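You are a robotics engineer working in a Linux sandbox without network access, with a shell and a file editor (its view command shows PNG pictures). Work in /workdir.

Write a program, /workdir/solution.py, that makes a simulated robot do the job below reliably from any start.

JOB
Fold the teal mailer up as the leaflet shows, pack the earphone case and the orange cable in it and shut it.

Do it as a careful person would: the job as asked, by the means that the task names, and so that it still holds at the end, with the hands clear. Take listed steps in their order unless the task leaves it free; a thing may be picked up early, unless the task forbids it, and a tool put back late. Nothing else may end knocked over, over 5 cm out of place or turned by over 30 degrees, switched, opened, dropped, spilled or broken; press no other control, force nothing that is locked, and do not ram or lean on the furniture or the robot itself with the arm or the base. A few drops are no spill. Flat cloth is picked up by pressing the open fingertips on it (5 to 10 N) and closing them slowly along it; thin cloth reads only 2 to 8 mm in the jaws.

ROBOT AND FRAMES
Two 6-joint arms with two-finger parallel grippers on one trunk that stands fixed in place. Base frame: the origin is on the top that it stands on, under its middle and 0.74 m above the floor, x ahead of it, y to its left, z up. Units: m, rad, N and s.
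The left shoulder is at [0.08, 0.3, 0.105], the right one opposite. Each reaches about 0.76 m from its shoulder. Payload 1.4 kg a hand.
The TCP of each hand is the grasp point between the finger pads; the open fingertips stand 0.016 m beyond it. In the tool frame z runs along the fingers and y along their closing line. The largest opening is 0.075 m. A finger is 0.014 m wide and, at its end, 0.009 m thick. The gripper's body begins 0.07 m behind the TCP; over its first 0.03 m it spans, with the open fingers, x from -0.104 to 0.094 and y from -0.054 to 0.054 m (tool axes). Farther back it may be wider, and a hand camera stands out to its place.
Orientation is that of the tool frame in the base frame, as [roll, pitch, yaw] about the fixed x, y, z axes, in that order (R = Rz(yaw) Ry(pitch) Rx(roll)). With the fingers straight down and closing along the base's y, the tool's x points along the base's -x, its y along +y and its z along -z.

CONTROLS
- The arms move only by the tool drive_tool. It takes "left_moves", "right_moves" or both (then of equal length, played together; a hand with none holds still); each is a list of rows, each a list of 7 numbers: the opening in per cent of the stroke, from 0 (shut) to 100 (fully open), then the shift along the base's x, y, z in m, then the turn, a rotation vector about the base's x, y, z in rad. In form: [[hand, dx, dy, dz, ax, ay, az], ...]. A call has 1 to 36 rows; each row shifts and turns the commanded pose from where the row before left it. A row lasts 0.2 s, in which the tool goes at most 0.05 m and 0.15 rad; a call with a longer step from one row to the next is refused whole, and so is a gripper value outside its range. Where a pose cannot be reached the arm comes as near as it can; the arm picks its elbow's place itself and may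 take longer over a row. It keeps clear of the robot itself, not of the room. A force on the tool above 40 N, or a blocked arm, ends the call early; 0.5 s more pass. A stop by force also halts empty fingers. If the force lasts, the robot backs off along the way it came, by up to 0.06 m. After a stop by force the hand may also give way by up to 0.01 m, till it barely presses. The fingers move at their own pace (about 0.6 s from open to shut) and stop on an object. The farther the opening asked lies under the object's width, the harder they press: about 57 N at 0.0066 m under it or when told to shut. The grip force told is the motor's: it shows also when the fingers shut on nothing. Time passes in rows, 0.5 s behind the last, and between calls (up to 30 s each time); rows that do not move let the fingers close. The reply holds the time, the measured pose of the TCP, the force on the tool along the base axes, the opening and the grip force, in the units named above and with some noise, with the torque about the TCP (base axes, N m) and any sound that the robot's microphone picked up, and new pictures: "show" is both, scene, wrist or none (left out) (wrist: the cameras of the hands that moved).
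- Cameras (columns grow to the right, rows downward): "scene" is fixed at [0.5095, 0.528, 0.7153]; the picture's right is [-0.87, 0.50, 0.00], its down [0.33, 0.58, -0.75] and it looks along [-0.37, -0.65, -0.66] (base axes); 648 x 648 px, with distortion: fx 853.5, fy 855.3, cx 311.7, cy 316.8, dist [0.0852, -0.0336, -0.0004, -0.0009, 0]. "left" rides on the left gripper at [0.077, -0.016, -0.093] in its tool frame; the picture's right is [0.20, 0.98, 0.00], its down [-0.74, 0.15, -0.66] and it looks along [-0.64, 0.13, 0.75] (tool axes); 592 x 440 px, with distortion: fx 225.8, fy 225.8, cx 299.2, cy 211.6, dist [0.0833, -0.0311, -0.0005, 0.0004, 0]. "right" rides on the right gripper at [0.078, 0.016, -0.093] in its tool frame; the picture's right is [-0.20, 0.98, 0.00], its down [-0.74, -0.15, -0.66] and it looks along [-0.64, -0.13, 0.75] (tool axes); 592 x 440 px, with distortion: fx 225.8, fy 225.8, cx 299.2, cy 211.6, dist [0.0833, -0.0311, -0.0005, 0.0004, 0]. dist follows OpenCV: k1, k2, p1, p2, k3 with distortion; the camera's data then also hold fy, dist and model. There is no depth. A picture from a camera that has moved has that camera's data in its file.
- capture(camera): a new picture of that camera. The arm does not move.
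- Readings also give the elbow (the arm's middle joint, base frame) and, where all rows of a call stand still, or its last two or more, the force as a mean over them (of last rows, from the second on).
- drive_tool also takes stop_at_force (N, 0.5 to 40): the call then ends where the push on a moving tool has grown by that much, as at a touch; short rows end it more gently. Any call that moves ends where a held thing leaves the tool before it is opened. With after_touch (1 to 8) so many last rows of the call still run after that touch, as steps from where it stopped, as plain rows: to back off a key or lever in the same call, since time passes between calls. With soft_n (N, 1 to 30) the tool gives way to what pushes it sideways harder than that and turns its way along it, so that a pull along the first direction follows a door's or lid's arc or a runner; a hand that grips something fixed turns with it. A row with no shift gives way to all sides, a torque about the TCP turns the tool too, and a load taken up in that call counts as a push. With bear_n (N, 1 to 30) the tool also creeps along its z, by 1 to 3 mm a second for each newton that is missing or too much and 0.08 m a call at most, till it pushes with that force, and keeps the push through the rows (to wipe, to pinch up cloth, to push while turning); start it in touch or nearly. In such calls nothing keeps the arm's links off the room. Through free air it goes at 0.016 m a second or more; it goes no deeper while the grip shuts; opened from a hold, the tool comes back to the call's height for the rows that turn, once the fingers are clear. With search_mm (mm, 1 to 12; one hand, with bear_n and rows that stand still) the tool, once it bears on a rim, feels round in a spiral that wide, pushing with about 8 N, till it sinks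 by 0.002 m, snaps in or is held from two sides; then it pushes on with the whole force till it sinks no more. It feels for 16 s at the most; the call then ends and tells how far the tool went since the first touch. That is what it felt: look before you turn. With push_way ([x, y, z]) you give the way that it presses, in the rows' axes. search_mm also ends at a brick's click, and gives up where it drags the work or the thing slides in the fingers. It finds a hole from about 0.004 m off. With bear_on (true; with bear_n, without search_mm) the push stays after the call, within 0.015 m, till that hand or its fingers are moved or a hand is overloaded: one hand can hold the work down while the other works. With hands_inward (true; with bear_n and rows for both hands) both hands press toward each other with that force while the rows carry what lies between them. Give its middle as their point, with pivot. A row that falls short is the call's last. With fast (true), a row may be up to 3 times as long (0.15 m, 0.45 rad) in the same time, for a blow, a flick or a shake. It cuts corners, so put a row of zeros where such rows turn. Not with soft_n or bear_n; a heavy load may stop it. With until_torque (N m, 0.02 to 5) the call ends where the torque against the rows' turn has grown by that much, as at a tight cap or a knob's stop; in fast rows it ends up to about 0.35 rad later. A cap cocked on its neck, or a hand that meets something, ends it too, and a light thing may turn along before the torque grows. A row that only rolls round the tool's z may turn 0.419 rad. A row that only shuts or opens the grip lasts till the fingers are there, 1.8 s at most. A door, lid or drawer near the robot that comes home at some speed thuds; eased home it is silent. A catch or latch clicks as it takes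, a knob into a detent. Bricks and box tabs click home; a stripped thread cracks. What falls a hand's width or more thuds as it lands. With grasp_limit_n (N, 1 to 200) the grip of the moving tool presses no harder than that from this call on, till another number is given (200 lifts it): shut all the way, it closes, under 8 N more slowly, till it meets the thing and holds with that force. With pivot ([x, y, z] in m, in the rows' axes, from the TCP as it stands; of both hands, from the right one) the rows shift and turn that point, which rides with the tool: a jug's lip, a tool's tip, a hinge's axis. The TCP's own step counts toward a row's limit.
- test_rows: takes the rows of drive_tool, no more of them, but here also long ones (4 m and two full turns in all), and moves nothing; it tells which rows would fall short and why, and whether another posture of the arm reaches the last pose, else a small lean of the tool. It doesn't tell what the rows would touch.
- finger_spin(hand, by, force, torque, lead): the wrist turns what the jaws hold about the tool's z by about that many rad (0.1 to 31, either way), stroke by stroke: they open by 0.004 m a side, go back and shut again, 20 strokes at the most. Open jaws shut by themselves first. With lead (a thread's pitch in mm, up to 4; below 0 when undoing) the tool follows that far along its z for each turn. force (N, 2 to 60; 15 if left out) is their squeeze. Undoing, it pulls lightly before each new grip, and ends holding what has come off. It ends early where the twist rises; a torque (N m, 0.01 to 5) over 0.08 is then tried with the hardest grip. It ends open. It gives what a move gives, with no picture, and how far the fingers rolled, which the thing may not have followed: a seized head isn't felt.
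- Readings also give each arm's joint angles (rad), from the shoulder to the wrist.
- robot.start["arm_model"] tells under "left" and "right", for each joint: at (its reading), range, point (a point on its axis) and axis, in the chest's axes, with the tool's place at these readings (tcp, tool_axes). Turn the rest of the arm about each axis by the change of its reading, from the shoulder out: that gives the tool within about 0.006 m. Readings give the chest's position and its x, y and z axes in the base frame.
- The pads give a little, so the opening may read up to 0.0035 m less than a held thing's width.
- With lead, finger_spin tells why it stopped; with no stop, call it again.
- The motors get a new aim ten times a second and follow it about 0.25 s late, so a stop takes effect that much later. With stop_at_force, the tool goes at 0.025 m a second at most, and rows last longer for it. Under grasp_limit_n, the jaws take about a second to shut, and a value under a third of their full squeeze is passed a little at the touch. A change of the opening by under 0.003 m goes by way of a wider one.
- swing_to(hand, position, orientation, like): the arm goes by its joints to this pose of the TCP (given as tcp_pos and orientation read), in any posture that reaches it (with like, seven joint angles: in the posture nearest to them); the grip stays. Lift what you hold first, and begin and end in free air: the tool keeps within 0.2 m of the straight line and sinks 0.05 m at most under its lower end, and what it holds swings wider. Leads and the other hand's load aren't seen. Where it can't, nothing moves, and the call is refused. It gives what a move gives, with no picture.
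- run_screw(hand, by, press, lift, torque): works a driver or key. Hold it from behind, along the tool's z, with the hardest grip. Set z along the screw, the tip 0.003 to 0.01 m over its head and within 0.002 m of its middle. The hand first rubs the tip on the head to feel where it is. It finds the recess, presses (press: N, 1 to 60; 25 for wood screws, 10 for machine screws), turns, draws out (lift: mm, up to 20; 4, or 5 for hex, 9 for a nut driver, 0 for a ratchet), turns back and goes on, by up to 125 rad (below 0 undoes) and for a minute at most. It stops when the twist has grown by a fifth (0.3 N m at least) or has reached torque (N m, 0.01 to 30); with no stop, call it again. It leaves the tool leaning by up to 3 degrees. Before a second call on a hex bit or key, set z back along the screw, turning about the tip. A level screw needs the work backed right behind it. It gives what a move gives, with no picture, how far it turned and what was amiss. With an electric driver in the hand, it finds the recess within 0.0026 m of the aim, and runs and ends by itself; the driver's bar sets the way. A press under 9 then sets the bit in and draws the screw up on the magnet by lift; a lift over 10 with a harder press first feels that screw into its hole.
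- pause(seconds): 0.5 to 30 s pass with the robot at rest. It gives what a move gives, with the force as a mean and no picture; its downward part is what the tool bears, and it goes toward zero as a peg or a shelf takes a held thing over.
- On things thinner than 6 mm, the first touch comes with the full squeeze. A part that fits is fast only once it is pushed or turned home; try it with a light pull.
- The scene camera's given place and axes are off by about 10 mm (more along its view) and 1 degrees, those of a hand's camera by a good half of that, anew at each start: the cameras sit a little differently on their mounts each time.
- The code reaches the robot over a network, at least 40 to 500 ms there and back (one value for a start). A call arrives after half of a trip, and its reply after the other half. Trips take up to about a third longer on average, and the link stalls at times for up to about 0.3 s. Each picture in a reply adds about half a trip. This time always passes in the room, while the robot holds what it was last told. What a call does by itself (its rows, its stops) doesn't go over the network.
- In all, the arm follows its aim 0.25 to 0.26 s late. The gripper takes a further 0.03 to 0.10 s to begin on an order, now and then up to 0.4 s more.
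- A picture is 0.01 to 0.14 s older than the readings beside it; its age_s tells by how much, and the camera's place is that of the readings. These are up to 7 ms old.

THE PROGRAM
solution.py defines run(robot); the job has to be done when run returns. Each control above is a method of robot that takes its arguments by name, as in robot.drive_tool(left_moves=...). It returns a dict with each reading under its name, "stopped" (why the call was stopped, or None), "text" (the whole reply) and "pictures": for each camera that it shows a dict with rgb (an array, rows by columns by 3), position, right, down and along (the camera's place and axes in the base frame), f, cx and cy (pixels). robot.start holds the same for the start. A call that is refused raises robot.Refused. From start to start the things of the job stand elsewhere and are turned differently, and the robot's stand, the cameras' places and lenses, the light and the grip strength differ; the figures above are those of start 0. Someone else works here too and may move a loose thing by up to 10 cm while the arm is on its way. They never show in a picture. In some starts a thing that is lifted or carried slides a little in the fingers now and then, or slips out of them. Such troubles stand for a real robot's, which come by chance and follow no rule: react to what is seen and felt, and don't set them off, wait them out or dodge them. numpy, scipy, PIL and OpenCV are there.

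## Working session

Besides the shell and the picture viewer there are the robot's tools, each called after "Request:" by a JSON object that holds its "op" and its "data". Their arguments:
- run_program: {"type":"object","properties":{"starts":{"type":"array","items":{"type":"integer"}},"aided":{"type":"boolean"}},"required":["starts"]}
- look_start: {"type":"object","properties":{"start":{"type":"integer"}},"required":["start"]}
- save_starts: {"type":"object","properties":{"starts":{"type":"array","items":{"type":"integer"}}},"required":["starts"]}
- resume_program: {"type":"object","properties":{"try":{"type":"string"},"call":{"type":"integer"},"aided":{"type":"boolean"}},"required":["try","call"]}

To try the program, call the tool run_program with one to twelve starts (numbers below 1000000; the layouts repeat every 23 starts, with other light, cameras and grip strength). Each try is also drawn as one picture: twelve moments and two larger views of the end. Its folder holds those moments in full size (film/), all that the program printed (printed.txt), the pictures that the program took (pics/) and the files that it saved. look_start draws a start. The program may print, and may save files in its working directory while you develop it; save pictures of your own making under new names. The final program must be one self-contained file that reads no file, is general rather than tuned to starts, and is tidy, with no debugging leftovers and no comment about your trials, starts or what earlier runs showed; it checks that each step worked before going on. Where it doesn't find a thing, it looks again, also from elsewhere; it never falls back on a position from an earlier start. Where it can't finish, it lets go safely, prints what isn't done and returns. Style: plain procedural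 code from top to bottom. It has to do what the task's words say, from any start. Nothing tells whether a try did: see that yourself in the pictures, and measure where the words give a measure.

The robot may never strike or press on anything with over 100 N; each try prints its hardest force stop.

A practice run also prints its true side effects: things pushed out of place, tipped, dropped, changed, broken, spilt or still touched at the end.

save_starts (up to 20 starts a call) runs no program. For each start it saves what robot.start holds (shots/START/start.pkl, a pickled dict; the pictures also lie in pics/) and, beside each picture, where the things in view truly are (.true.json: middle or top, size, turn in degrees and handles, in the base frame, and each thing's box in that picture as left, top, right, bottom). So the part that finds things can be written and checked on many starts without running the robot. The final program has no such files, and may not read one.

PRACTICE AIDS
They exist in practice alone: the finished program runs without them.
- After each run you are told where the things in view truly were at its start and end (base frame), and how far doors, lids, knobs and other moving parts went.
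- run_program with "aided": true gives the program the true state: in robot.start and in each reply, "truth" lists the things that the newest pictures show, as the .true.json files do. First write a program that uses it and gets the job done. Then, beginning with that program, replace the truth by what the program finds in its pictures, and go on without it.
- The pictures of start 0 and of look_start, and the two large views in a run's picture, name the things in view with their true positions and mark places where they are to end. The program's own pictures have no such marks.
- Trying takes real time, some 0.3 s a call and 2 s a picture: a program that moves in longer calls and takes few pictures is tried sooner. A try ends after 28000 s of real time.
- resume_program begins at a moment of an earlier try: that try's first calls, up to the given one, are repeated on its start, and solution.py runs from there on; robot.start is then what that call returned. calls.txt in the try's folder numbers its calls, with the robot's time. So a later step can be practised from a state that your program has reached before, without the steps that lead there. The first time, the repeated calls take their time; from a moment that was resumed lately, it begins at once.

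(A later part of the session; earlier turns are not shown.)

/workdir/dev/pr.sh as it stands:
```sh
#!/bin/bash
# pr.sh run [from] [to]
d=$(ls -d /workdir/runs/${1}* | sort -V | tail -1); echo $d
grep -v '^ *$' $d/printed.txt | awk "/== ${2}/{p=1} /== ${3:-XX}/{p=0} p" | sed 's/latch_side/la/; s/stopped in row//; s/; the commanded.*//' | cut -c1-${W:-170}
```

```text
truly, parts that move: teal mailer left lid wing turns from 90 (shut) to 0 (open) degrees: 0 at the start, -2.6 to 39.4 on the way, 9 at the end; teal mailer right front ear turns from 90 (shut) to 0 (open) degrees: -0 at the start, -44.1 to 158.1 on the way, 93.4 at the end; teal mailer right inner wall turns from 90 (shut) to 0 (open) degrees: 0 at the start, 0 to 0.7 on the way, 0 at the end; teal mailer right wall top turns from 90 (shut) to 0 (open) degrees: 0 at the start, -0.1 to 0.7 on the way, -0.1 at the end; teal mailer left back ear turns from 90 (shut) to 0 (open) degrees: 0 at the start, -70.7 to 172 on the way, 102.6 at the end; teal mailer right outer wall turns from 90 (shut) to 0 (open) degrees: -0 at the start, -0.1 to 0.9 on the way, 0 at the end; teal mailer left inner wall turns from 90 (shut) to 0 (open) degrees: 0 at the start, 0 to 1 on the way, 0.6 at the end; teal mailer tuck flap turns from 90 (shut) to 0 (open) degrees: -0 at the start, -1.1 to -0 on the way, -0.9 at the end

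start 68: the program ran to its end; ended at 704 s after 440 calls; force stops 0; side effects: none; picture: runs/092_start68/film.png
truly, at the start (base frame, m): teal mailer middle [0.205, -0.06, 0.002], turned 91.0 degrees; earphone case middle [0.115, 0.187, 0.01], turned 81.0 degrees; teal mailer inside top [0.201, -0.06, 0.003], turned 91.0 degrees; orange cable middle [0.161, -0.43, 0.009], turned 148.0 degrees; yellow cloth middle [0.181, -0.615, 0.006]; blue towel middle [-0.093, -0.617, 0.01]; teal mailer right inner wall middle [0.201, 0.134, 0.002], turned to 0.0 degrees (shut 90.0, open 0.0); teal mailer right front ear middle [0.289, 0.057, 0.002], turned to -0.0 degrees (shut 90.0, open 0.0); teal mailer right wall top middle [0.201, 0.1, 0.002], turned to 0.0 degrees (shut 90.0, open 0.0); teal mailer right outer wall middle [0.202, 0.065, 0.002], turned to -0.0 degrees (shut 90.0, open 0.0); teal mailer front wall middle [0.292, -0.058, 0.002], turned to 0.0 degrees (shut 90.0, open 0.0); teal mailer right back ear middle [0.116, 0.053, 0.002], turned to 0.0 degrees (shut 90.0, open 0.0); teal mailer left inner wall middle [0.209, -0.254, 0.002], turned to 0.0 degrees (shut 90.0, open 0.0)
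truly, at the end (base frame, m): teal mailer middle [0.29, -0.002, 0.002], turned 90.0 degrees; teal mailer left wall top middle [0.29, -0.092, 0.065], turned to 85.0 degrees (shut 90.0, open 0.0); teal mailer right wall top middle [0.291, 0.088, 0.065], turned to 86.4 degrees (shut 90.0, open 0.0); teal mailer right outer wall middle [0.291, 0.092, 0.033], turned to 89.6 degrees (shut 90.0, open 0.0); teal mailer left outer wall middle [0.29, -0.096, 0.033], turned to 89.6 degrees (shut 90.0, open 0.0); teal mailer right inner wall middle [0.291, 0.084, 0.034], turned to 93.0 degrees (shut 90.0, open 0.0); teal mailer left inner wall middle [0.29, -0.088, 0.034], turned to 94.3 degrees (shut 90.0, open 0.0); teal mailer right front ear middle [0.325, 0.088, 0.034], turned to 89.5 degrees (shut 90.0, open 0.0); teal mailer left front ear middle [0.324, -0.092, 0.034], turned to 89.5 degrees (shut 90.0, open 0.0); teal mailer right lid wing middle [0.289, 0.075, 0.04], turned to 102.7 degrees (shut 90.0, open 0.0); teal mailer lid middle [0.289, -0.002, 0.062], turned to 92.1 degrees (shut 90.0, open 0.0); teal mailer back wall middle [0.234, -0.002, 0.033], turned to 90.3 degrees (shut 90.0, open 0.0); teal mailer tuck flap middle [0.344, -0.002, 0.032], turned to 87.3 degrees (shut 90.0, open 0.0); teal mailer front wall middle [0.35, -0.002, 0.033], turned to 85.0 degrees (shut 90.0, open 0.0); yellow cloth middle [0.181, -0.615, 0.006]
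truly, parts that move: teal mailer right inner wall turns from 90 (shut) to 0 (open) degrees: 0 at the start, 0 to 111.2 on the way, 93 at the end; teal mailer right front ear turns from 90 (shut) to 0 (open) degrees: -0 at the start, -42.1 to 150.5 on the way, 89.5 at the end; teal mailer right wall top turns from 90 (shut) to 0 (open) degrees: 0 at the start, 0 to 98.3 on the way, 86.4 at the end; teal mailer right outer wall turns from 90 (shut) to 0 (open) degrees: -0 at the start, -0.1 to 90.6 on the way, 89.6 at the end; teal mailer front wall turns from 90 (shut) to 0 (open) degrees: 0 at the start, -1.3 to 150.3 on the way, 85 at the end; teal mailer right back ear turns from 90 (shut) to 0 (open) degrees: 0 at the start, -68.5 to 172 on the way, 89.5 at the end; teal mailer left inner wall turns from 90 (shut) to 0 (open) degrees: 0 at the start, 0 to 110.8 on the way, 94.3 at the end; teal mailer left wall top turns from 90 (shut) to 0 (open) degrees: 0 at the start, 0 to 91.2 on the way, 85 at the end
```

```bash
cd /workdir; cp -r src /tmp/src_092; grep -E "Trouble|Not done|FAILED|REACH|STOP|folded, packed" runs/092*/printed.txt | grep -v "held thing" | sed 's/runs.092_//; s/.printed.txt//' | cut -c1-210
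```

```text
start25:Trouble in folding in the left ears: an ear still stands out
start25:The mailer is folded, packed and shut.
start41:   REACH right  row 8 (row 8: the arm would meet the robot's body; short by 0.007 m and 0.0 rad)
start41:   REACH right  row 1 (row 1: the arm would meet the robot's body; short by 0.008 m and 0.0 rad)
start41:   REACH right  row 2 (row 2: the arm would meet the robot's body; short by 0.006 m and 0.0 rad)
start41:   REACH right  row 1 (row 1: the arm would meet the robot's body; short by 0.011 m and 0.0 rad)
start41:   STOP stopped in row 9 (right hand): the arm was blocked (arm near the robot's body); the commanded pose is now the 
start41:   REACH right  row 2 (row 2: the arm would meet the robot's body; short by 0.01 m and 0.122 rad)
start41:   REACH right  row 1 (row 1: the arm would meet the robot's body; short by 0.009 m and 0.122 rad)
start41:   REACH right  row 1 (row 1: the arm would meet the robot's body; short by 0.009 m and 0.122 rad)
start41:Trouble in laying the mailer at the table's edge: right hand out of reach, approached as far as the arm can: row 1 (row 1: the arm would meet the robot's body; short by 0.009 m and 0.122 rad)
start41:   REACH right  row 7 (row 7: the arm would meet the robot's body; short by 0.004 m and 0.0 rad)
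start41:   REACH right  row 1 (row 1: the arm would meet the robot's body; short by 0.018 m and 0.0 rad)
start41:   REACH right  row 1 (row 1: the arm would meet the robot's body; short by 0.01 m and 0.0 rad)
start41:   REACH right  row 2 (row 2: the arm would meet the robot's body; short by 0.005 m and 0.0 rad)
start41:   REACH right  row 1 (row 1: the arm would meet the robot's body; short by 0.012 m and 0.017 rad)
start41:   STOP stopped in row 9 (right hand): the arm was blocked (arm near the robot's body); the commanded pose is now the 
start41:   REACH right  row 2 (row 2: the arm would meet the robot's body; short by 0.011 m and 0.14 rad)
start41:   REACH right  row 1 (row 1: the arm would meet the robot's body; short by 0.01 m and 0.14 rad)
start41:   REACH right  row 1 (row 1: the arm would meet the robot's body; short by 0.009 m and 0.14 rad)
start41:Trouble in laying the mailer at the table's edge: right hand out of reach, approached as far as the arm can: row 1 (row 1: the arm would meet the robot's body; short by 0.009 m and 0.14 rad)
start41:   REACH right  row 6 (row 6: the arm would meet the robot's body; short by 0.005 m and 0.0 rad)
start41:   REACH right  row 1 (row 1: the arm would meet the robot's body; short by 0.014 m and 0.0 rad)
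start41:   REACH right  row 1 (row 1: the arm would meet the robot's body; short by 0.01 m and 0.0 rad)
start41:   REACH right  row 1 (row 1: the arm would meet the robot's body; short by 0.013 m and 0.0 rad)
start41:   REACH right  row 1 (row 1: the arm would meet the robot's body; short by 0.004 m and 0.0 rad)
start41:Trouble in folding in the left ears: an ear still stands out
start41:The mailer is folded, packed and shut.
start42:   STOP stopped in row 5 (left hand): the force on the tool passed its limit at 40 N (the readings are from after the 
start42:   STOP stopped in row 6 (left hand): the force on the tool passed its limit at 40 N (the readings are from after the 
start42:Trouble in raising the front wall: stopped in row 6 (left hand): the force on the tool passed its limit at 40 N (the readings are from after the stop); the commanded pose is now the measured one
start42:   STOP stopped in row 8 (right hand): the force on the tool passed its limit at 40 N (the readings are from after the
start42:   STOP stopped in row 6 (right hand): the force on the tool passed its limit at 40 N (the readings are from after the
start42:   STOP stopped in row 4 (right hand): the force on the tool passed its limit at 40 N (the readings are from after the
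start42:   STOP stopped in row 3 (right hand): the force on the tool passed its limit at 40 N (the readings are from after the
start42:   REACH right  row 14 (row 14: the arm would meet the robot's body; short by 0.016 m and 0.07 rad)
start42:   REACH right  row 1 (row 1: the arm would meet the robot's body; short by 0.014 m and 0.07 rad)
start42:   REACH right  row 1 (row 1: the arm would meet the robot's body; short by 0.014 m and 0.087 rad)
start42:   REACH right  row 1 (row 1: the arm would meet the robot's body; short by 0.019 m and 0.122 rad)
start42:   REACH right  row 1 (row 1: the arm would meet the robot's body; short by 0.018 m and 0.105 rad)
start42:   REACH right  row 1 (row 1: the arm would meet the robot's body; short by 0.017 m and 0.122 rad)
start42:Trouble in setting the back wall upright: right hand out of reach, approached as far as the arm can: row 1 (row 1: the arm would meet the robot's body; short by 0.017 m and 0.122 rad)
start42:   REACH right  row 5 (row 5: the arm would meet the robot's body; short by 0.015 m and 0.0 rad)
start42:   REACH right  row 1 (row 1: the arm would meet the robot's body; short by 0.015 m and 0.017 rad)
start42:   REACH right  row 1 (row 1: the arm would meet the robot's body; short by 0.014 m and 0.017 rad)
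start42:   REACH right  row 1 (row 1: the arm would meet the robot's body; short by 0.019 m and 0.017 rad)
start42:   REACH right  row 1 (row 1: the arm would meet the robot's body; short by 0.018 m and 0.017 rad)
start42:   REACH right  row 1 (row 1: the arm would meet the robot's body; short by 0.017 m and 0.017 rad)
start42:   REACH right  row 14 (row 14: the arm would meet the robot's body; short by 0.016 m and 0.07 rad)
start42:   REACH right  row 1 (row 1: the arm would meet the robot's body; short by 0.013 m and 0.07 rad)
start42:   REACH right  row 1 (row 1: the arm would meet the robot's body; short by 0.014 m and 0.07 rad)
start42:   REACH right  row 1 (row 1: the arm would meet the robot's body; short by 0.02 m and 0.105 rad)
start42:   REACH right  row 1 (row 1: the arm would meet the robot's body; short by 0.018 m and 0.105 rad)
start42:   REACH right  row 1 (row 1: the arm would meet the robot's body; short by 0.018 m and 0.122 rad)
start42:Trouble in setting the back wall upright: right hand out of reach, approached as far as the arm can: row 1 (row 1: the arm would meet the robot's body; short by 0.018 m and 0.122 rad)
start42:   REACH right  row 5 (row 5: the arm would meet the robot's body; short by 0.015 m and 0.0 rad)
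start42:   REACH right  row 1 (row 1: the arm would meet the robot's body; short by 0.014 m and 0.017 rad)
start42:   REACH right  row 1 (row 1: the arm would meet the robot's body; short by 0.014 m and 0.017 rad)
start42:   REACH right  row 1 (row 1: the arm would meet the robot's body; short by 0.019 m and 0.017 rad)
start42:   REACH right  row 1 (row 1: the arm would meet the robot's body; short by 0.017 m and 0.017 rad)
start42:   REACH right  row 1 (row 1: the arm would meet the robot's body; short by 0.016 m and 0.017 rad)
start42:   REACH right  row 14 (row 14: the arm would meet the robot's body; short by 0.016 m and 0.07 rad)
start42:   REACH right  row 1 (row 1: the arm would meet the robot's body; short by 0.013 m and 0.07 rad)
start42:   REACH right  row 1 (row 1: the arm would meet the robot's body; short by 0.014 m and 0.07 rad)
start42:   REACH right  row 1 (row 1: the arm would meet the robot's body; short by 0.02 m and 0.105 rad)
start42:   REACH right  row 1 (row 1: the arm would meet the robot's body; short by 0.019 m and 0.122 rad)
start42:   REACH right  row 1 (row 1: the arm would meet the robot's body; short by 0.018 m and 0.122 rad)
start42:Trouble in setting the back wall upright: right hand out of reach, approached as far as the arm can: row 1 (row 1: the arm would meet the robot's body; short by 0.018 m and 0.122 rad)
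start42:   REACH right  row 5 (row 5: the arm would meet the robot's body; short by 0.015 m and 0.0 rad)
start42:   REACH right  row 1 (row 1: the arm would meet the robot's body; short by 0.014 m and 0.017 rad)
start42:   REACH right  row 1 (row 1: the arm would meet the robot's body; short by 0.014 m and 0.017 rad)
start42:   REACH right  row 1 (row 1: the arm would meet the robot's body; short by 0.019 m and 0.017 rad)
start42:   REACH right  row 1 (row 1: the arm would meet the robot's body; short by 0.018 m and 0.017 rad)
start42:   REACH right  row 1 (row 1: the arm would meet the robot's body; short by 0.016 m and 0.017 rad)
start42:   REACH right  row 14 (row 14: the arm would meet the robot's body; short by 0.015 m and 0.07 rad)
start42:   REACH right  row 1 (row 1: the arm would meet the robot's body; short by 0.012 m and 0.07 rad)
start42:   REACH right  row 1 (row 1: the arm would meet the robot's body; short by 0.014 m and 0.07 rad)
start42:   REACH right  row 1 (row 1: the arm would meet the robot's body; short by 0.019 m and 0.105 rad)
start42:   REACH right  row 1 (row 1: the arm would meet the robot's body; short by 0.018 m and 0.105 rad)
start42:   REACH right  row 1 (row 1: the arm would meet the robot's body; short by 0.017 m and 0.122 rad)
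start42:Trouble in setting the back wall upright: right hand out of reach, approached as far as the arm can: row 1 (row 1: the arm would meet the robot's body; short by 0.017 m and 0.122 rad)
start42:   REACH right  row 5 (row 5: the arm would meet the robot's body; short by 0.015 m and 0.0 rad)
start42:   REACH right  row 1 (row 1: the arm would meet the robot's body; short by 0.015 m and 0.0 rad)
start42:   REACH right  row 1 (row 1: the arm would meet the robot's body; short by 0.015 m and 0.017 rad)
start42:   REACH right  row 1 (row 1: the arm would meet the robot's body; short by 0.019 m and 0.017 rad)
start42:   REACH right  row 1 (row 1: the arm would meet the robot's body; short by 0.017 m and 0.017 rad)
start42:   REACH right  row 1 (row 1: the arm would meet the robot's body; short by 0.017 m and 0.017 rad)
start42:Not done: setting the back wall upright, folding in the left ears, folding in the right ears, rolling the left wall, rolling the right wall, squaring the box, packing the earphone case, packing the oran
start51:Trouble in rolling the right wall: the side wall does not stand
start51:Trouble in rolling the right wall: the side wall's tabs have not clicked
start51:Trouble in rolling the right wall: the side wall's tabs have not clicked
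start51:Trouble in rolling the right wall: the side wall's tabs have not clicked
start51:Not done: rolling the right wall, squaring the box, packing the earphone case, packing the orange cable, shutting the lid
start52:LOOK FAILED latch_side:9 [0.34, 0.43]
start52:Trouble in rolling the left wall: the mailer is not seen lying as it should
start52:Trouble in rolling the left wall: the mailer is not seen lying as it should
start52:Trouble in rolling the left wall: the mailer is not seen lying as it should
start52:Trouble in rolling the left wall: the mailer is not seen lying as it should
start52:Not done: rolling the left wall, rolling the right wall, squaring the box, packing the earphone case, packing the orange cable, shutting the lid
start54:Trouble in shutting the lid: a flap of the lid sticks out
start54:Trouble in shutting the lid: the lid does not stand open
start54:Trouble in shutting the lid: the lid does not stand open
start54:Trouble in shutting the lid: the lid does not stand open
start54:Not done: shutting the lid
start56:Trouble in packing the earphone case: the earphone case is not in the hand
start56:The mailer is folded, packed and shut.
start57:   STOP stopped in row 11 (right hand): the arm was blocked (arm near the robot's body); the commanded pose is now the
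start57:   REACH right  row 2 (row 2: the arm would meet the robot's body; short by 0.004 m and 0.052 rad)
start57:   STOP stopped in row 11 (right hand): the arm was blocked (arm near the robot's body); the commanded pose is now the
start57:   REACH right  row 2 (row 2: the arm would meet the robot's body; short by 0.006 m and 0.105 rad)
start57:   REACH right  row 1 (row 1: the arm would meet the robot's body; short by 0.01 m and 0.122 rad)
start57:   REACH left   row 1 (row 1: joint 4 at its end (1 is at the shoulder); short by 0.003 m and 0.14 rad)
start57:   REACH left   row 2 (row 2: joint 4 at its end (1 is at the shoulder); short by 0.003 m and 0.07 rad)
start57:   REACH left   row 2 (row 2: joint 4 at its end (1 is at the shoulder); short by 0.004 m and 0.052 rad)
start57:   REACH left   row 2 (row 2: joint 4 at its end (1 is at the shoulder); short by 0.004 m and 0.035 rad)
start57:   REACH left   row 2 (row 2: joint 4 at its end (1 is at the shoulder); short by 0.004 m and 0.035 rad)
start57:Trouble in laying the mailer at the table's edge: left hand out of reach, approached as far as the arm can: row 2 (row 2: joint 4 at its end (1 is at the shoulder); short by 0.004 m and 0.035 rad)
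start57:   REACH left   row 5 (row 5: joint 4 at its end (1 is at the shoulder); short by 0.008 m and 0.0 rad)
start57:   REACH left   row 2 (row 2: joint 4 at its end (1 is at the shoulder); short by 0.014 m and 0.0 rad)
start57:   REACH left   row 2 (row 2: joint 4 at its end (1 is at the shoulder); short by 0.008 m and 0.0 rad)
start57:   REACH left   row 2 (row 2: joint 4 at its end (1 is at the shoulder); short by 0.014 m and 0.017 rad)
start57:   REACH left   row 1 (row 1: joint 4 at its end (1 is at the shoulder); short by 0.011 m and 0.0 rad)
start57:   REACH left   row 2 (row 2: joint 4 at its end (1 is at the shoulder); short by 0.008 m and 0.0 rad)
start57:   REACH left   row 2 (row 2: joint 4 at its end (1 is at the shoulder); short by 0.005 m and 0.052 rad)
start57:   REACH left   row 2 (row 2: joint 4 at its end (1 is at the shoulder); short by 0.006 m and 0.087 rad)
start57:   REACH left   row 2 (row 2: joint 4 at its end (1 is at the shoulder); short by 0.008 m and 0.105 rad)
start57:   REACH left   row 2 (row 2: joint 4 at its end (1 is at the shoulder); short by 0.008 m and 0.105 rad)
start57:   REACH left   row 1 (row 1: joint 4 at its end (1 is at the shoulder); short by 0.006 m and 0.017 rad)
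start57:   REACH left   row 2 (row 2: joint 4 at its end (1 is at the shoulder); short by 0.014 m and 0.035 rad)
start57:   REACH left   row 2 (row 2: joint 4 at its end (1 is at the shoulder); short by 0.008 m and 0.017 rad)
start57:   REACH left   row 3 (row 3: joint 4 at its end (1 is at the shoulder); short by 0.015 m and 0.035 rad)
start57:Trouble in folding in the left ears: an ear still stands out
start57:Trouble in folding in the left ears: an ear still stands out
start57:The mailer is folded, packed and shut.
start59:The mailer is folded, packed and shut.
start60:Trouble in folding in the left ears: an ear still stands out
start60:Trouble in folding in the left ears: an ear still stands out
start60:Trouble in packing the orange cable: no grip is in reach
start60:Trouble in packing the orange cable: no grip is in reach
start60:Trouble in packing the orange cable: no grip is in reach
start60:Trouble in packing the orange cable: no grip is in reach
start60:Not done: packing the orange cable, shutting the lid
start67:Trouble in folding in the left ears: the front wall is not in the jaws
start67:Trouble in folding in the left ears: the front wall is not in the jaws
start67:   REACH left   row 4 (row 4: the arm would meet the robot's body; short by 0.006 m and 0.105 rad)
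start67:   REACH left   row 1 (row 1: the arm would meet the robot's body; short by 0.005 m and 0.122 rad)
start67:   REACH left   row 1 (row 1: the arm would meet the robot's body; short by 0.006 m and 0.122 rad)
start67:   REACH left   row 1 (row 1: the arm would meet the robot's body; short by 0.005 m and 0.105 rad)
start67:   REACH left   row 1 (row 1: the arm would meet the robot's body; short by 0.006 m and 0.105 rad)
start67:   REACH left   row 1 (row 1: the arm would meet the robot's body; short by 0.008 m and 0.105 rad)
start67:Trouble in folding in the left ears: left hand out of reach, approached as far as the arm can: row 1 (row 1: the arm would meet the robot's body; short by 0.008 m and 0.105 rad)
start67:   REACH left   row 6 (row 6: the arm would meet the robot's body; short by 0.005 m and 0.087 rad)
start67:   REACH left   row 1 (row 1: the arm would meet the robot's body; short by 0.005 m and 0.105 rad)
start67:   REACH left   row 1 (row 1: the arm would meet the robot's body; short by 0.006 m and 0.087 rad)
start67:   REACH left   row 1 (row 1: the arm would meet the robot's body; short by 0.009 m and 0.087 rad)
start67:Trouble in rolling the left wall: the lid is not in the jaws
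start67:Trouble in rolling the left wall: the lid is not in the jaws
start67:Trouble in rolling the left wall: the lid is not in the jaws
start67:Trouble in rolling the left wall: the lid is not in the jaws
start67:Not done: rolling the left wall, rolling the right wall, squaring the box, packing the earphone case, packing the orange cable, shutting the lid
start68:The mailer is folded, packed and shut.
```

```bash
cd /workdir; grep -E "CAL|FIT" runs/092*/printed.txt | sed 's/runs.092_//; s/.printed.txt//' | grep CAL | cut -c1-200; W=200 dev/pr.sh 092_start42 edge setback | grep -v REACH | head -80
```

```text
start25:CAL [169.7 -22.7  36.8] [172. -20.  37.] edge 363.0 [-0.8  0.  -0.1  1.2 -1.8  2. ] [ 0.5 -0.2  0.6 -0.2  1.1 -1.5] [ 0.9 -1.9 -0.2  0.3  0.7 -0.1]
start25:CAL [342.7  29.4   1. ] [345.  31.   1.] edge 365.0 [-1.1  0.1 -0.2  1.1 -2.1  1.6] [ 0.4 -0.   0.5 -0.3  1.  -1.7] [3.  1.  0.6 0.4 0.6 0. ]
start41:CAL [ 183.5 -148.7  -21.7] [ 192. -151.  -21.] edge 359.56 [ 0.6 -0.3  1.2 -0.8  0.4 -0.3] [-1.7  1.3 -2.3  5.5 -1.2  2.7] [ 1.6 -4.   6.9  1.1  1.1  1.3]
start41:CAL [338.1  23.9  -0.8] [348.  31.   1.] edge 357.08000000000004 [ 1.8 -0.2  0.9 -0.9  0.6 -0.4] [-2.6  0.1  0.7  4.4 -1.1  3.1] [-5.5 -8.4 12.6  1.2  1.7  2.3]
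start42:CAL [ 231.5 -156.7  -22.5] [ 257. -153.  -21.] edge 347.64000000000004 [ 1.4 -0.1  1.3  1.  -0.9 -0.1] [-0.6 -0.3  2.   5.6  1.5 -0.3] [ 5.8 -1.4  4.4  0.2  0.6  0.9]
start42:CAL [328.1  27.2   0.5] [348.  37.   3.] edge 347.31000000000006 [ 2.  -0.   0.9  1.  -0.5 -0.1] [-1.2 -0.5  2.6  5.8  1.6 -0.4] [ 2.4 -4.2  5.7  0.2  0.8  1.3]
start51:CAL [229.4 -91.6  15.9] [240. -95.  16.] edge 355.0 [-0.9 -0.   1.5  1.4 -1.7  2.7] [-0.3  0.1  0.4  2.1 -0.7 -0.2] [ 1.7  0.1 16.  -0.8  0.2 -0. ]
start51:CAL [337.9  28.7   0.9] [350.  28.   1.] edge 353.0 [-0.9 -0.2  1.2  1.7 -1.6  2.9] [-0.5 -0.1  1.1  1.8 -0.6 -0.4] [ 3.1 -1.  17.9 -0.8  0.1  0. ]
start52:CAL [ 200.5 -112.    10.5] [ 208. -114.   11.] edge 358.55 [-0.4 -0.1  1.1  0.5 -0.8 -1.8] [-0.8 -0.1  0.9  1.2 -0.8 -1.2] [ 7.8  1.7 -5.6  0.5  0.2  0.4]
start52:CAL [342.7  30.4   0.1] [351.  30.   0.] edge 357.495 [-0.3 -0.3  1.   0.6 -0.8 -1.8] [-0.6 -0.1  1.   1.3 -0.5 -1. ] [ 9.5  2.5 -4.2  0.6  0.1  0.5]
start54:CAL [ 189.7 -131.7   -9. ] [ 185. -133.   -9.] edge 369.0 [-1.2  0.1  0.9 -1.  -1.3  0.4] [-0.3 -0.2 -0.1 -0.4 -0.4  1. ] [ 0.9 -1.1 15.   0.3 -1.3 -1.3]
start54:CAL [352.9  28.1   0.3] [352.  27.   0.] edge 367.345 [-0.7 -0.2  0.8 -0.7 -1.1  0.9] [-0.2 -0.2  0.5 -0.8 -0.2  1. ] [ 2.9 -3.4 16.   0.3 -1.4 -1.4]
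start56:CAL [228.6 -38.2   3.3] [232. -33.   5.] edge 364.1 [ 1.8 -0.4  0.4 -1.6  0.9 -1. ] [-1.9 -0.5  2.2  0.2 -0.2  0.8] [-3.5 -0.6 10.3  0.3  0.5  1.3]
start56:CAL [346.8  30.9  -0. ] [348.  38.   2.] edge 365.02 [ 1.6 -0.3  0.4 -1.8  1.  -1.4] [-1.6 -0.3  1.5  0.8 -0.2  1. ] [-4.2  0.4  9.8  0.3  0.6  1.4]
start57:CAL [ 223.6 -183.5  -33.7] [ 231. -186.  -35.] edge 354.53000000000003 [-0.5  1.4 -1.4  4.8  2.2 -3.3] [ 1.7 -1.7  3.  -2.2  1.3 -0.7] [19.5  8.3  1.2  0.1  0.4 -1. ]
start57:CAL [338.9  33.1   0.3] [348.  25.  -1.] edge 356.43 [-1.   0.4 -0.2  4.2  2.  -3. ] [ 2.3 -0.1  1.  -1.7  1.6 -1.1] [30.2 10.1 -2.9  0.1 -0.4 -1.5]
start59:CAL [ 235.  -119.1    7.8] [ 227. -117.    8.] edge 373.73 [-0.1  0.2  0.4 -1.9  0.8  2.9] [-0.4 -0.4  0.8 -2.6 -0.1 -2.5] [-5.3  0.6  7.3  0.3 -0.3 -0.3]
start59:CAL [358.3  31.9  -0. ] [351.  31.   0.] edge 375.0 [-0.1  0.   0.1 -1.5  1.1  3. ] [ 0.3  0.   0.3 -2.5  0.3 -2.3] [-2.5  1.7  6.3  0.2 -0.5 -0.6]
start60:CAL [ 239.2 -129.4   35.4] [ 239. -132.   34.] edge 363.84 [-1.3  0.8  0.2  2.   0.2  0.5] [ 1.1 -0.6  0.7 -2.3 -1.4 -3. ] [ 4.5  3.1 -5.5 -0.2 -0.6 -0.6]
start60:CAL [345.7  26.8   1.3] [349.  21.   0.] edge 363.64 [-1.5  0.3  0.2  2.1 -0.   0.5] [ 1.1 -0.2  0.6 -2.4 -1.4 -3.2] [19.   8.  -7.7  0.  -1.2 -0.7]
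start67:CAL [ 239.1 -115.6   19.7] [ 245. -119.   19.] edge 358.02 [-0.3  0.1  0.6  1.8  1.1  0.2] [ 0.4 -0.5  0.9  0.1  0.4  1.1] [ 3.7  4.7  2.5  0.2  0.7 -0.1]
start67:CAL [338.9  30.8   1.1] [347.  25.   0.] edge 358.09 [-0.6 -0.3  0.9  1.7  0.9  0.3] [ 0.9 -0.   0.5  0.1  0.6  1.1] [10.5  6.8  3.2  0.3  0.4 -0.3]
start68:CAL [204.1 -58.5   1.2] [205. -60.   1.] edge 365.0 [-0.1 -0.4  0.9 -0.4 -1.  -2.2] [-0.3 -0.3  0.6 -0.2 -1.3 -1.4] [ 1.5 -2.4 -7.3  0.1 -1.3  0.1]
start68:CAL [348.9  30.3   0.7] [349.  28.   1.] edge 365.93 [-0.6 -0.4  0.7 -0.4 -1.2 -2.4] [-0.2  0.1  0.2 -0.2 -1.1 -1.5] [ 3.8 -3.4 -7.7 -0.  -1.4 -0. ]
/workdir/runs/092_start42
== edge 32 t43
[33] drag:16 l(83,169,72) e(1,1,2) w0 r(82,-168,70) e(0,0,0) w0 | 232,-157,-23  
[37] LOOK drag:17 232,-157,-23  || off -1,-2,0  [0.93]
[38] drag:20 l(81,166,-14) e(-2,0,-2) w0 r(81,-171,-3) e(0,-1,9) w0 | 232,-157,-23  
[39] drag:22 l(91,145,-9) e(7,12,3) w0 r(81,-151,-1) e(-1,-20,4) w0 | 229,-160,-23  
[40] carry:6 l(89,147,-15) e(-4,13,-3) w0 r(83,-146,-9) e(-2,-16,1) w0 | 327,28,1  EFl=-2 EFr=-3
[41] drag:25 l(93,172,56) e(-1,3,-4) w0 r(85,-172,58) e(0,-1,-2) w0 | 328,31,1  EFr=-2
[42] drag:26 l(33,172,109) e(2,2,-1) w75 r(23,-171,110) e(0,-1,0) w75 | 328,31,1  
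[46] LOOK drag:27 328,31,1 EFr=-2 || off 0,-1,-1  [0.93]
[47] calibrate:3 l(-37,108,110) e(1,-1,0) w75 r(-40,-111,110) e(1,0,0) w75 | 328,31,1  
[51] calibrate:3 l(2,130,58) e(0,0,1) w50 r(-2,-133,57) e(-1,0,0) w50 | 328,31,1  
[55] calibrate:3 l(-27,199,69) e(0,0,-1) w75 r(-33,-201,70) e(-1,1,0) w75 | 328,31,1  
[59] calibrate:3 l(1,149,60) e(-1,0,0) w75 r(-3,-152,60) e(-1,0,0) w75 | 328,31,1  
[63] calibrate:3 l(2,200,100) e(-1,1,0) w75 r(-2,-202,101) e(1,-1,1) w75 | 328,31,1  
FIT 0.95
CAL [328.1  27.2   0.5] [348.  37.   3.] edge 347.31000000000006 [ 2.  -0.   0.9  1.  -0.5 -0.1] [-1.2 -0.5  2.6  5.8  1.6 -0.4] [ 2.4 -4.2  5.7  0.2  0.8  1.3]
[67] calibrate_at_edge:7 l(19,165,123) e(-1,0,-2) w75 r(20,-165,126) e(0,0,1) w75 | 328,27,1  
== back 67 t100
[68] raise_back:17 l(104,61,29) e(0,1,4) w0 r(-160,-140,49) e(2,0,3) w75 | 328,27,1  
[69] raise_back:19 l(101,62,-13) e(0,0,6) w0 | 330,27,0 tilt13 
[70] raise_back:20 r(-162,-90,48) e(4,0,3) w75 | 330,27,1 tilt13 
[71] raise_back:21 l(6,60,44) e(-1,0,-1) w0 | 329,27,1 tilt8 
[72] press_down:2 l(4,63,-2) e(-1,3,-4) w0 | 329,27,0  B=7 L=2 Wr=11
[73] raise_back:23 r(-99,-81,104) e(1,-2,0) w75 | 328,27,0  B=53 Wr=9
[74] raise_back:26 l(12,113,18) e(0,1,2) w0 | 328,27,0  
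[75] press_down:2 l(12,115,-2) e(0,3,-4) w0 | 328,27,0  
[76] raise_back:28 r(44,-78,53) e(-7,-7,7) w75 | 342,28,6  B=142 EBl=-9 EBr=-8 L=11 Wr=25
[77] raise_back:30 r(-90,-159,117) e(-1,1,-1) w75 | 342,28,6  B=73 EBl=-0 EBr=-2 Wr=11
[78] raise_back:32 l(20,165,124) e(0,1,-1) w74 r(-8,-164,125) e(0,0,0) w75 | 342,27,6  
[82] LOOK raise_back:33 342,27,6 B=73 EBr=-2 Wr=10 || off 0,1,0  [0.93]
== front 82 t148
[83] raise_front:8 l(-14,-12,26) e(0,2,1) w0 r(140,-49,19) e(2,-1,-1) w0 | 342,27,6  L=1
[84] press_down:2 l(-19,-10,-1) e(-5,5,-3) w0 | 342,27,6  
   STOP  5 (left hand): the force on the tool passed its limit at 40 N (the readings are from after the 
   STOP  6 (left hand): the force on the tool passed its limit at 40 N (the readings are from after the 
[86] raise_front:11 r(151,-13,-40) e(0,0,0) w0 | 324,27,-4  B=70 F=-7
Trouble in raising the front wall:  6 (left hand): the force on the tool passed its limit at 40 N (the readings are from after the stop)
   STOP  8 (right hand): the force on the tool passed its limit at 40 N (the readings are from after the
   STOP  6 (right hand): the force on the tool passed its limit at 40 N (the readings are from after the
[88] withdraw:16 l(-11,12,63) e(0,0,0) w25 | 324,27,-4  
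   STOP  4 (right hand): the force on the tool passed its limit at 40 N (the readings are from after the
   STOP  3 (right hand): the force on the tool passed its limit at 40 N (the readings are from after the
[90] withdraw:16 r(145,-22,-50) e(0,0,0) w25 | 322,27,-4  
[91] withdraw:19 l(-44,205,109) e(0,2,-1) w25 | 322,27,-4  
[92] withdraw:19 r(102,-193,115) e(-4,-2,5) w25 | 320,25,-6  B=68
[93] withdraw:20 l(-88,258,139) e(2,1,-1) w75 r(-23,-321,147) e(2,-2,7) w75 | 320,25,-6  
[98] regroup:7 l(20,169,126) e(0,3,1) w75 r(21,-170,130) e(0,-5,5) w75 | 320,25,-6  
[102] LOOK regroup:8 320,25,-6 B=68 EBr=-2 F=-7 Wr=10 || off 1,0,0  [0.93]
[103] settle:7 l(22,167,124) e(1,2,-1) w75 | 320,25,-6  
[104] settle:7 l(20,165,125) e(0,0,0) w75 | 320,25,-6  
[105] settle:7 r(20,-167,128) e(0,-2,3) w75 | 320,25,-6  
[106] settle:7 r(21,-167,130) e(1,-2,5) w75 | 320,25,-6  
[107] raise_front:8 l(-16,-15,26) e(-1,0,1) w0 r(139,-51,21) e(1,-1,1) w0 | 320,25,-6  
[108] press_down:2 l(-17,-11,0) e(-3,4,-2) w0 | 320,25,-6  
[109] raise_front:11 r(117,-36,-28) e(6,-1,0) w0 | 320,25,-6  
[110] raise_front:12 r(19,-37,28) e(5,-2,-1) w0 | 320,25,-6  EFl=-15 EFr=-15 F=142
[111] push_home:4 r(20,-37,27) e(10,-2,6) w0 | 320,25,-6  EFl=-19 EFr=-19
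[112] push_home:4 r(16,-38,22) e(5,-3,2) w0 | 320,25,-6  EFl=-26 EFr=-26 F=147
[113] push_home:4 r(12,-38,18) e(2,-4,-3) w0 | 320,25,-6  EFl=-39 EFr=-36 F=150
[115] raise_front:16 r(86,-35,94) e(-1,0,1) w0 | 320,25,-6  EFl=-22 EFr=-19 F=90
[116] raise_front:18 l(21,165,124) e(0,0,-1) w75 r(19,-166,124) e(-1,-1,-1) w75 | 320,25,-6  
[120] LOOK raise_front:20 320,25,-6 B=68 EBr=-2 EFl=-22 EFr=-19 F=90 Wr=10 || off 0,0,0  [0.88]
```

```bash
cd /workdir; W=190 dev/pr.sh 092_start51 sideR | head -52
```

```text
/workdir/runs/092_start51
== sideR 220 t450
[221] grip_front:3 l(60,43,25) e(0,-1,3) w2 | 287,2,11  
[225] LOOK grip_front:5 287,3,11 B=86 Cl=80 EBr=102 EFl=90 EFr=93 F=85 Il=99 Ol=90 Wr=13 || off 0,1,0  [0.88]
[226] carry:6 l(60,42,26) e(2,2,4) w2 r(6,-221,101) e(0,1,1) w0 | 319,-16,-1  F=85
[230] LOOK make_way:4 319,-16,-1 B=86 Cl=80 EFl=90 EFr=93 F=85 Il=99 L=2 Ol=90 Wr=13 || off 0,-1,0  [0.88]
[231] flatten_wing:7 r(-67,-117,123) e(-3,2,2) w0 | 318,-17,-1  B=83 L=-2 Wr=-3
[233] flatten_wing:9 r(1,-200,101) e(0,-1,1) w0 | 318,-17,-1  Wr=5
[237] LOOK make_way:7 318,-17,-1 B=83 Cl=80 EBl=90 EBr=102 EFl=90 EFr=93 F=85 Il=99 Ol=90 Wr=5 || off 0,0,0  [0.81]
[238] raise_side:13 l(60,46,32) e(1,0,1) w2 r(21,-203,15) e(0,-2,0) w0 | 315,-16,-3 tilt9 
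[239] raise_side:14 l(58,45,22) e(0,1,0) w2 | 316,-18,-3 tilt1 Cr=7 Ir=6 Or=14
[240] raise_side:15 r(8,-141,94) e(1,-3,-2) w0 | 316,-18,-3  Or=62
[241] carry:6 l(60,42,26) e(2,1,4) w2 r(6,-141,98) e(2,0,2) w0 | 296,-23,-13  Or=64
[245] LOOK raise_side:17 296,-23,-13 B=83 Cl=80 Cr=5 EBl=90 EBr=102 EFl=90 EFr=93 F=86 Il=99 Ir=5 Ol=90 Or=64 Wr=5 || off 0,-1,0 Ir=11 [0.8]
[246] raise_side:19 l(58,43,23) e(1,3,1) w2 r(3,-108,87) e(1,-1,6) w75 | 296,-23,-14  Cr=0 Ir=1 Or=60
[247] raise_side:21 r(0,-75,62) e(3,-2,-2) w61 | 296,-23,-14  Cr=2 Ir=2 Or=87
[248] la:6 r(1,-73,54) e(6,-2,-2) w59 t33 g1 sum97.2 | 296,-23,-14  Cr=5 Ir=4
[249] release_front:1 l(41,131,100) e(2,3,0) w30 | 296,-22,-14  
[250] la:8 l(22,162,126) e(4,-1,1) w75 t-0 g0 sumnan | 296,-22,-14  L=1
[254] LOOK la:9 296,-22,-14 B=83 Cl=80 Cr=5 EBr=102 EFr=93 F=85 Ir=5 Ol=90 Or=88 Wr=5 || off 0,0,0 Ir=9 [0.8]
[255] la:10 r(11,-144,34) e(7,0,-1) w32 t3 g2 sum69.4 | 264,50,-2  Cr=14 Ir=13 Or=42
[256] la:13 r(9,-145,32) e(8,5,0) w24 t-3 g1 sum83.0 | 265,49,-2  Cr=31 Ir=15 Or=37
[257] la:14 r(10,-141,37) e(0,11,6) w5 t-2 g60 sum94.8 | 295,44,-17  Cr=58 Ir=-4 Or=41
[258] la:16 r(10,-141,37) e(0,15,4) w5 t-8 g60 sum100.5 | 295,44,-17  Cr=63
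[259] la:17 r(10,-156,16) e(0,8,-18) w2 t-21 g60 sum111.5 | 291,49,-15  Cr=96 Ir=4 Or=12
[260] la:19 r(11,-156,7) e(2,5,-25) w3 t-13 g19 sum111.4 | 287,51,-13 tilt8 
[261] la:20 r(13,-153,31) e(0,-1,-1) w3 t-6 g19 sum96.0 | 284,46,-14  Cr=67 Or=26
[262] la:24 r(24,-157,75) e(0,0,-1) w38 t4 g0 sum79.1 | 284,45,-13  Cr=51 Ir=1 Or=27
[263] la:27 r(44,-229,126) e(0,-2,1) w75 t0 g0 sumnan | 284,45,-13  
[267] LOOK la:28 284,45,-13 B=83 Cl=80 Cr=51 EBl=90 EFl=90 F=85 Il=99 Ol=90 Wr=5 || off 1,-1,-1 Cr=-91 Ir=88 [0.85]
[268] press_side:8 r(12,-89,53) e(12,-1,-13) w0 | 284,45,-13  
[269] press_side:10 r(4,-88,78) e(2,0,-2) w0 | 284,45,-14  
Trouble in rolling the right wall: the side wall does not stand
[270] withdraw:16 l(52,116,211) e(3,-1,-2) w75 | 284,45,-14  
[271] withdraw:16 r(25,-86,163) e(1,1,-3) w25 | 284,45,-14  
[272] withdraw:19 l(42,210,210) e(2,1,0) w75 | 284,45,-14  
[273] withdraw:19 r(25,-210,164) e(-1,1,2) w25 | 284,45,-14  
[274] withdraw:20 l(-81,231,141) e(2,0,1) w75 r(60,-328,143) e(1,3,3) w75 | 284,45,-14  
[279] regroup:7 l(17,166,126) e(0,2,1) w75 r(23,-170,126) e(3,-4,1) w75 | 284,45,-14  
[283] LOOK regroup:8 284,45,-14 B=83 Cl=80 Cr=51 EBl=90 EBr=102 EFl=90 EFr=93 F=85 Il=99 Ol=90 Or=27 Wr=5 || off -1,1,1 Cr=-91 Ir=86 [0.84]
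[284] grip_front:3 l(59,43,24) e(1,0,2) w3 | 283,50,-15  
[288] LOOK grip_front:5 283,50,-15 B=83 Cl=80 Cr=51 EBl=90 EFl=90 EFr=93 F=85 Il=99 Ol=90 Or=27 Wr=5 || off 0,0,0 Cr=-91 Ir=86 [0.85]
[289] carry:6 l(59,43,26) e(1,2,4) w3 r(12,-225,101) e(1,0,1) w0 | 318,-13,-2  
[293] LOOK make_way:4 318,-13,-2 B=83 Cl=80 Cr=51 EBl=90 EFl=90 EFr=93 F=85 Il=99 Ol=90 Or=27 Wr=5 || off 0,0,0 Cr=-91 Ir=86 [0.74]
[294] flatten_wing:7 r(-72,-118,123) e(-3,1,2) w0 | 317,-13,-2  L=-2 Wr=-13
[296] flatten_wing:9 r(2,-200,103) e(0,0,3) w0 | 317,-13,-2  Wr=-2
[300] LOOK make_way:7 317,-13,-2 B=83 Cl=80 Cr=51 EBl=90 EBr=102 EFl=90 EFr=93 F=85 Il=99 Ol=90 Or=27 Wr=-2 || off 1,0,0 Cr=-90 Ir=87 [0.82]
[301] grip_lid:1 r(-60,-63,109) e(-1,0,3) w2 | 317,-13,-2  B=85 L=5 Wr=-0
[302] release_lid:1 r(-61,-167,141) e(-1,-2,2) w40 | 317,-13,-2  
[303] make_way:13 r(2,-201,103) e(1,0,3) w0 | 317,-13,-2  
[307] LOOK make_way:14 317,-13,-2 B=85 Cl=80 Cr=50 EBl=90 EFl=90 EFr=93 F=85 Il=99 Ol=90 Or=27 || off 1,-1,0 Cr=-90 Ir=87 [0.79]
[308] raise_side:13 l(60,47,32) e(1,1,2) w3 r(17,-204,14) e(-2,-2,-1) w0 | 315,-11,-3 tilt9 
```

```bash
cd /workdir; W=190 dev/pr.sh 092_start52 sideL | head -24;  W=190 dev/pr.sh 092_start67 front sideR | grep -v REACH | head -64
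```

```text
/workdir/runs/092_start52
== sideL 159 t313
[160] grip_front:3 r(59,-46,22) e(0,-1,0) w2 | 325,0,0  
[164] LOOK grip_front:5 326,0,0 B=74 EBl=102 EBr=102 EFl=86 EFr=93 F=85 || off -1,-1,-1  [0.9]
[165] carry:6 l(8,223,99) e(1,0,-1) w0 r(58,-45,22) e(-2,-2,0) w2 | 317,14,1  B=76
[169] LOOK make_way:4 317,14,1 B=76 EBr=102 EFl=86 EFr=93 F=85 || off -1,0,0  [0.91]
[170] grip_lid:1 l(-59,64,115) e(-2,-2,9) w2 | 315,12,3  B=86 L=4 T=-11 Wl=2
[171] release_lid:1 l(-61,167,139) e(-2,0,0) w40 | 316,13,2  B=83
[172] make_way:13 l(1,200,100) e(-2,0,0) w0 | 316,13,2  
[176] LOOK make_way:14 316,13,2 B=83 EBl=102 EBr=102 EFl=86 EFr=93 F=85 || off -1,0,0  [0.89]
[177] grip_lid:1 l(-58,61,108) e(2,-1,2) w2 | 315,13,2  B=86 T=1 Wl=-0
[178] release_lid:1 l(-62,165,137) e(-2,1,-2) w40 | 315,14,2  L=1
[179] make_way:13 l(-2,198,101) e(-2,-1,1) w0 | 316,14,2  
[183] LOOK make_way:14 316,14,2 B=86 EBl=102 EBr=102 EFl=86 EFr=93 F=85 Wr=8 || off -1,0,-1  [0.89]
[184] raise_side:13 l(18,202,14) e(-1,1,-1) w0 r(59,-50,30) e(2,0,0) w2 | 313,12,3 tilt10 Or=10
[185] raise_side:14 r(57,-49,19) e(-1,-4,-3) w2 | 313,12,3  Cl=4 Il=4 Ol=9 Or=1
[186] raise_side:15 l(24,148,87) e(23,8,-9) w0 | 311,13,0 tilt4 Cl=-13 Il=-28 Ol=73
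[187] carry:6 l(26,150,88) e(13,5,-8) w0 r(60,-46,21) e(-17,-8,-1) w2 | 280,16,10 tilt6 B=89 Cl=-10 Ol=71
[191] LOOK raise_side:17 281,15,10 B=89 Cl=-10 EBl=102 EBr=102 EFl=86 EFr=93 F=85 Il=-28 Ol=71 || off -1,-4,0 Cr=-10 EBl=-12 EFl=-12 Il=29 Ol=-11 Or=10 [0.61, 0.65]
[192] raise_side:19 l(29,143,66) e(18,20,-15) w74 r(59,-47,16) e(-24,-27,-6) w2 | 260,-9,4 tilt10 Cl=1 EBl=118 EFl=101 Il=-56 Ol=91
[193] raise_side:21 l(33,134,80) e(19,24,17) w61 | 256,-29,3 tilt12 Cl=60 EBl=152 EFl=117 Il=-100 Or=3
[194] la:6 l(33,131,81) e(20,22,26) w58 t35 g0 sum56.2 | 255,-30,3 tilt12 Cl=93 Il=-129
[195] release_front:1 r(92,-49,97) e(1,-1,-3) w30 | 248,-67,3 tilt14 B=103 Cl=66 EBl=112 EFl=95 F=80 Il=-107 Or=1
[196] la:8 r(77,-84,122) e(0,-2,-3) w75 t0 g0 sumnan | 248,-68,2 tilt14 
/workdir/runs/092_start67
== front 79 t159
[80] raise_front:8 l(-15,-14,25) e(-1,2,0) w0 r(138,-56,22) e(0,-4,2) w0 | 342,31,2  L=4
[81] press_down:2 l(-19,-12,0) e(-5,3,-2) w0 | 342,31,2  
[82] raise_front:11 r(117,-38,-25) e(7,-1,3) w0 | 342,31,2  
[83] raise_front:12 r(24,-36,27) e(10,-1,-2) w0 | 342,31,2  EFl=-16 EFr=-16 F=143
[84] push_home:4 r(24,-36,27) e(14,-1,6) w0 | 342,31,2  EFl=-20 EFr=-20
[85] push_home:4 r(21,-37,23) e(11,-1,2) w0 | 342,31,2  EFl=-27 EFr=-27 F=147
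[86] push_home:4 r(18,-38,18) e(8,-2,-3) w0 | 342,31,2  EFl=-41 EFr=-37 F=150
[88] raise_front:16 r(86,-35,94) e(-2,1,1) w0 | 342,31,2  EFl=-23 EFr=-19 F=90
[89] raise_front:18 l(23,165,122) e(1,1,-3) w75 r(18,-165,122) e(-1,1,-3) w75 | 342,31,2  
[93] LOOK raise_front:20 342,31,2 B=74 EBl=-2 EBr=-2 EFl=-23 EFr=-19 F=90 Wr=18 || off 0,-1,-1  [0.92]
== setback 93 t205
[94] set_back:9 l(1,124,26) e(2,2,1) w0 r(-101,-163,43) e(-1,1,1) w0 | 342,31,2  
[95] press_down:2 l(2,128,0) e(3,6,-2) w0 | 342,30,2  
[96] set_back:12 r(-101,-59,42) e(-2,-1,0) w0 | 342,30,2  
[97] set_back:13 r(-23,-64,21) e(-12,-4,7) w0 | 342,30,2  B=144 EBl=-14 EBr=-14
[99] set_back:16 r(-90,-57,46) e(-1,2,0) w0 | 342,30,2  B=96 EBl=-36 EBr=-36 F=72 L=0 Wr=13
[100] set_back:18 r(-46,-210,101) e(-3,-1,1) w0 | 342,30,2  
[101] set_back:19 l(24,166,122) e(2,0,-3) w75 r(15,-164,125) e(-3,0,0) w75 | 342,29,2  
[105] LOOK set_back:20 342,29,2 B=96 EBl=-36 EBr=-36 EFl=-23 EFr=-19 F=72 Wr=13 || off 1,0,0  [0.9]
== earsL 105 t248
[106] grip_front:3 r(115,-117,23) e(-2,1,1) w0 | 241,26,31  EFl=-19 EFr=-16 F=82 Wr=18
[110] LOOK grip_front:5 241,26,31 B=96 EBr=-36 EFl=-19 EFr=-16 F=82 Wr=18 || off 1,0,0  [0.85]
Trouble in folding in the left ears: the front wall is not in the jaws
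[111] withdraw:16 l(200,104,206) e(0,0,-4) w75 | 241,26,31  
[112] withdraw:16 r(102,-148,95) e(-3,2,-5) w25 | 240,25,30  
[113] withdraw:19 l(41,211,205) e(2,1,-1) w75 | 240,25,30  
[114] withdraw:19 r(44,-208,108) e(0,2,-2) w25 | 240,25,30  
[115] withdraw:20 l(149,222,139) e(-1,2,-1) w75 r(-141,-282,142) e(0,1,2) w75 | 240,25,30  
[120] grip_front:3 r(-3,-107,43) e(-4,11,21) w2 | 247,112,33  B=146 EFr=-19 F=74 L=-51 Wr=-2
[124] LOOK grip_front:5 247,112,33 B=147 EBr=-35 EFl=-19 EFr=-19 F=74 L=-51 Wr=-2 || off 0,-1,-1 B=-26 EBr=32 L=51 T=-46 Wr=22 [0.3, 0.79]
Trouble in folding in the left ears: the front wall is not in the jaws
[125] withdraw:16 l(110,149,224) e(0,0,-5) w75 | 247,112,33  
[126] withdraw:16 r(-45,-134,120) e(-3,3,2) w27 | 265,115,43  B=104 EBr=-34 L=-24 Wr=9
[127] withdraw:19 l(69,199,227) e(6,-10,2) w75 | 265,115,43  
[128] withdraw:19 r(-58,-195,121) e(-1,2,2) w27 | 265,116,43  B=92
[129] withdraw:20 l(114,130,141) e(0,0,1) w75 r(-280,-290,141) e(1,3,1) w75 | 265,116,43  
[134] regroup:7 l(24,163,125) e(1,0,0) w75 r(17,-168,127) e(-1,0,2) w75 | 265,116,43  
[138] LOOK regroup:8 265,116,43 B=92 EBl=-36 EBr=-34 EFl=-19 EFr=-19 F=74 Wr=9 || off 1,-1,0 B=-20 Cl=10 EBl=42 [0.73]
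[139] grip_front:3 r(59,-44,24) e(-1,1,2) w3 | 264,113,43 tilt2 B=88 F=84
[143] LOOK grip_front:5 264,113,43 B=88 EBl=-36 EFl=-19 EFr=-19 F=84 || off 0,-1,0 B=-20 Cl=10 EBl=42 Il=-8 [0.67]
[149] carry:6 l(3,204,111) e(0,0,0) w0 r(60,-44,21) e(0,0,0) w3 | 278,83,33 tilt1 B=86
Trouble in folding in the left ears: left hand out of reach, approached as far as the arm can: row 1 (row 1: the arm would meet the robot's body; short by 0.008 m and 0.105 rad)
[150] withdraw:16 r(66,-84,96) e(1,-1,-1) w27 | 278,83,33  
[151] withdraw:19 r(-75,-301,112) e(2,-2,2) w27 | 278,83,33  
[152] withdraw:20 l(98,182,139) e(0,-1,-1) w75 r(-216,-305,144) e(2,-2,4) w75 | 278,83,33  
[157] regroup:7 l(20,163,124) e(-1,-1,-1) w75 r(23,-167,130) e(3,-1,5) w75 | 278,83,33  
[161] LOOK regroup:8 278,83,33 B=86 EBl=-36 EBr=-34 EFl=-19 EFr=-19 F=84 Wr=9 || off 0,0,0 B=-10 EBl=18 [0.75]
[162] settle:7 l(19,163,124) e(-1,-1,-1) w75 | 278,83,33  
[163] settle:7 l(20,164,124) e(-1,0,-1) w75 | 278,83,33  
[164] settle:7 r(23,-167,125) e(3,-1,0) w75 | 278,83,33  
[165] settle:7 r(21,-168,129) e(1,-2,4) w75 | 278,83,33  
[166] grip_front:3 r(60,-44,22) e(1,1,0) w2 | 277,81,34  
[170] LOOK grip_front:5 277,81,34 B=86 EBr=-34 EFl=-19 EFr=-19 F=85 || off 0,0,0 B=-9 [0.71]
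[175] carry:6 l(10,198,100) e(1,-1,0) w0 r(60,-45,21) e(-1,0,-1) w2 | 331,1,1  B=83
[179] LOOK fold_ears:5 332,0,1 B=83 EBr=-34 EFl=-19 EFr=-19 F=84 || off 0,0,0  [0.8]
[180] fold_back_ear:5 l(-102,125,18) e(4,1,0) w0 | 332,0,1  EBl=-40
[181] fold_back_ear:7 l(-32,69,23) e(-2,-2,3) w0 | 337,-3,1  B=80 EBl=137
[182] push_home:4 l(-47,57,19) e(1,-1,0) w0 | 335,-3,1  EBl=172
[184] fold_back_ear:10 l(-23,162,46) e(-1,0,-4) w0 | 334,-2,1  EBl=103 EBr=-32
[185] fold_front_ear:8 l(101,128,25) e(4,-1,3) w0 | 334,-2,1  
[186] fold_front_ear:9 l(33,67,28) e(8,-3,4) w0 | 329,-1,2  EFl=148
[187] push_home:4 l(38,59,26) e(4,-1,2) w0 | 329,-1,2  EFl=158
```

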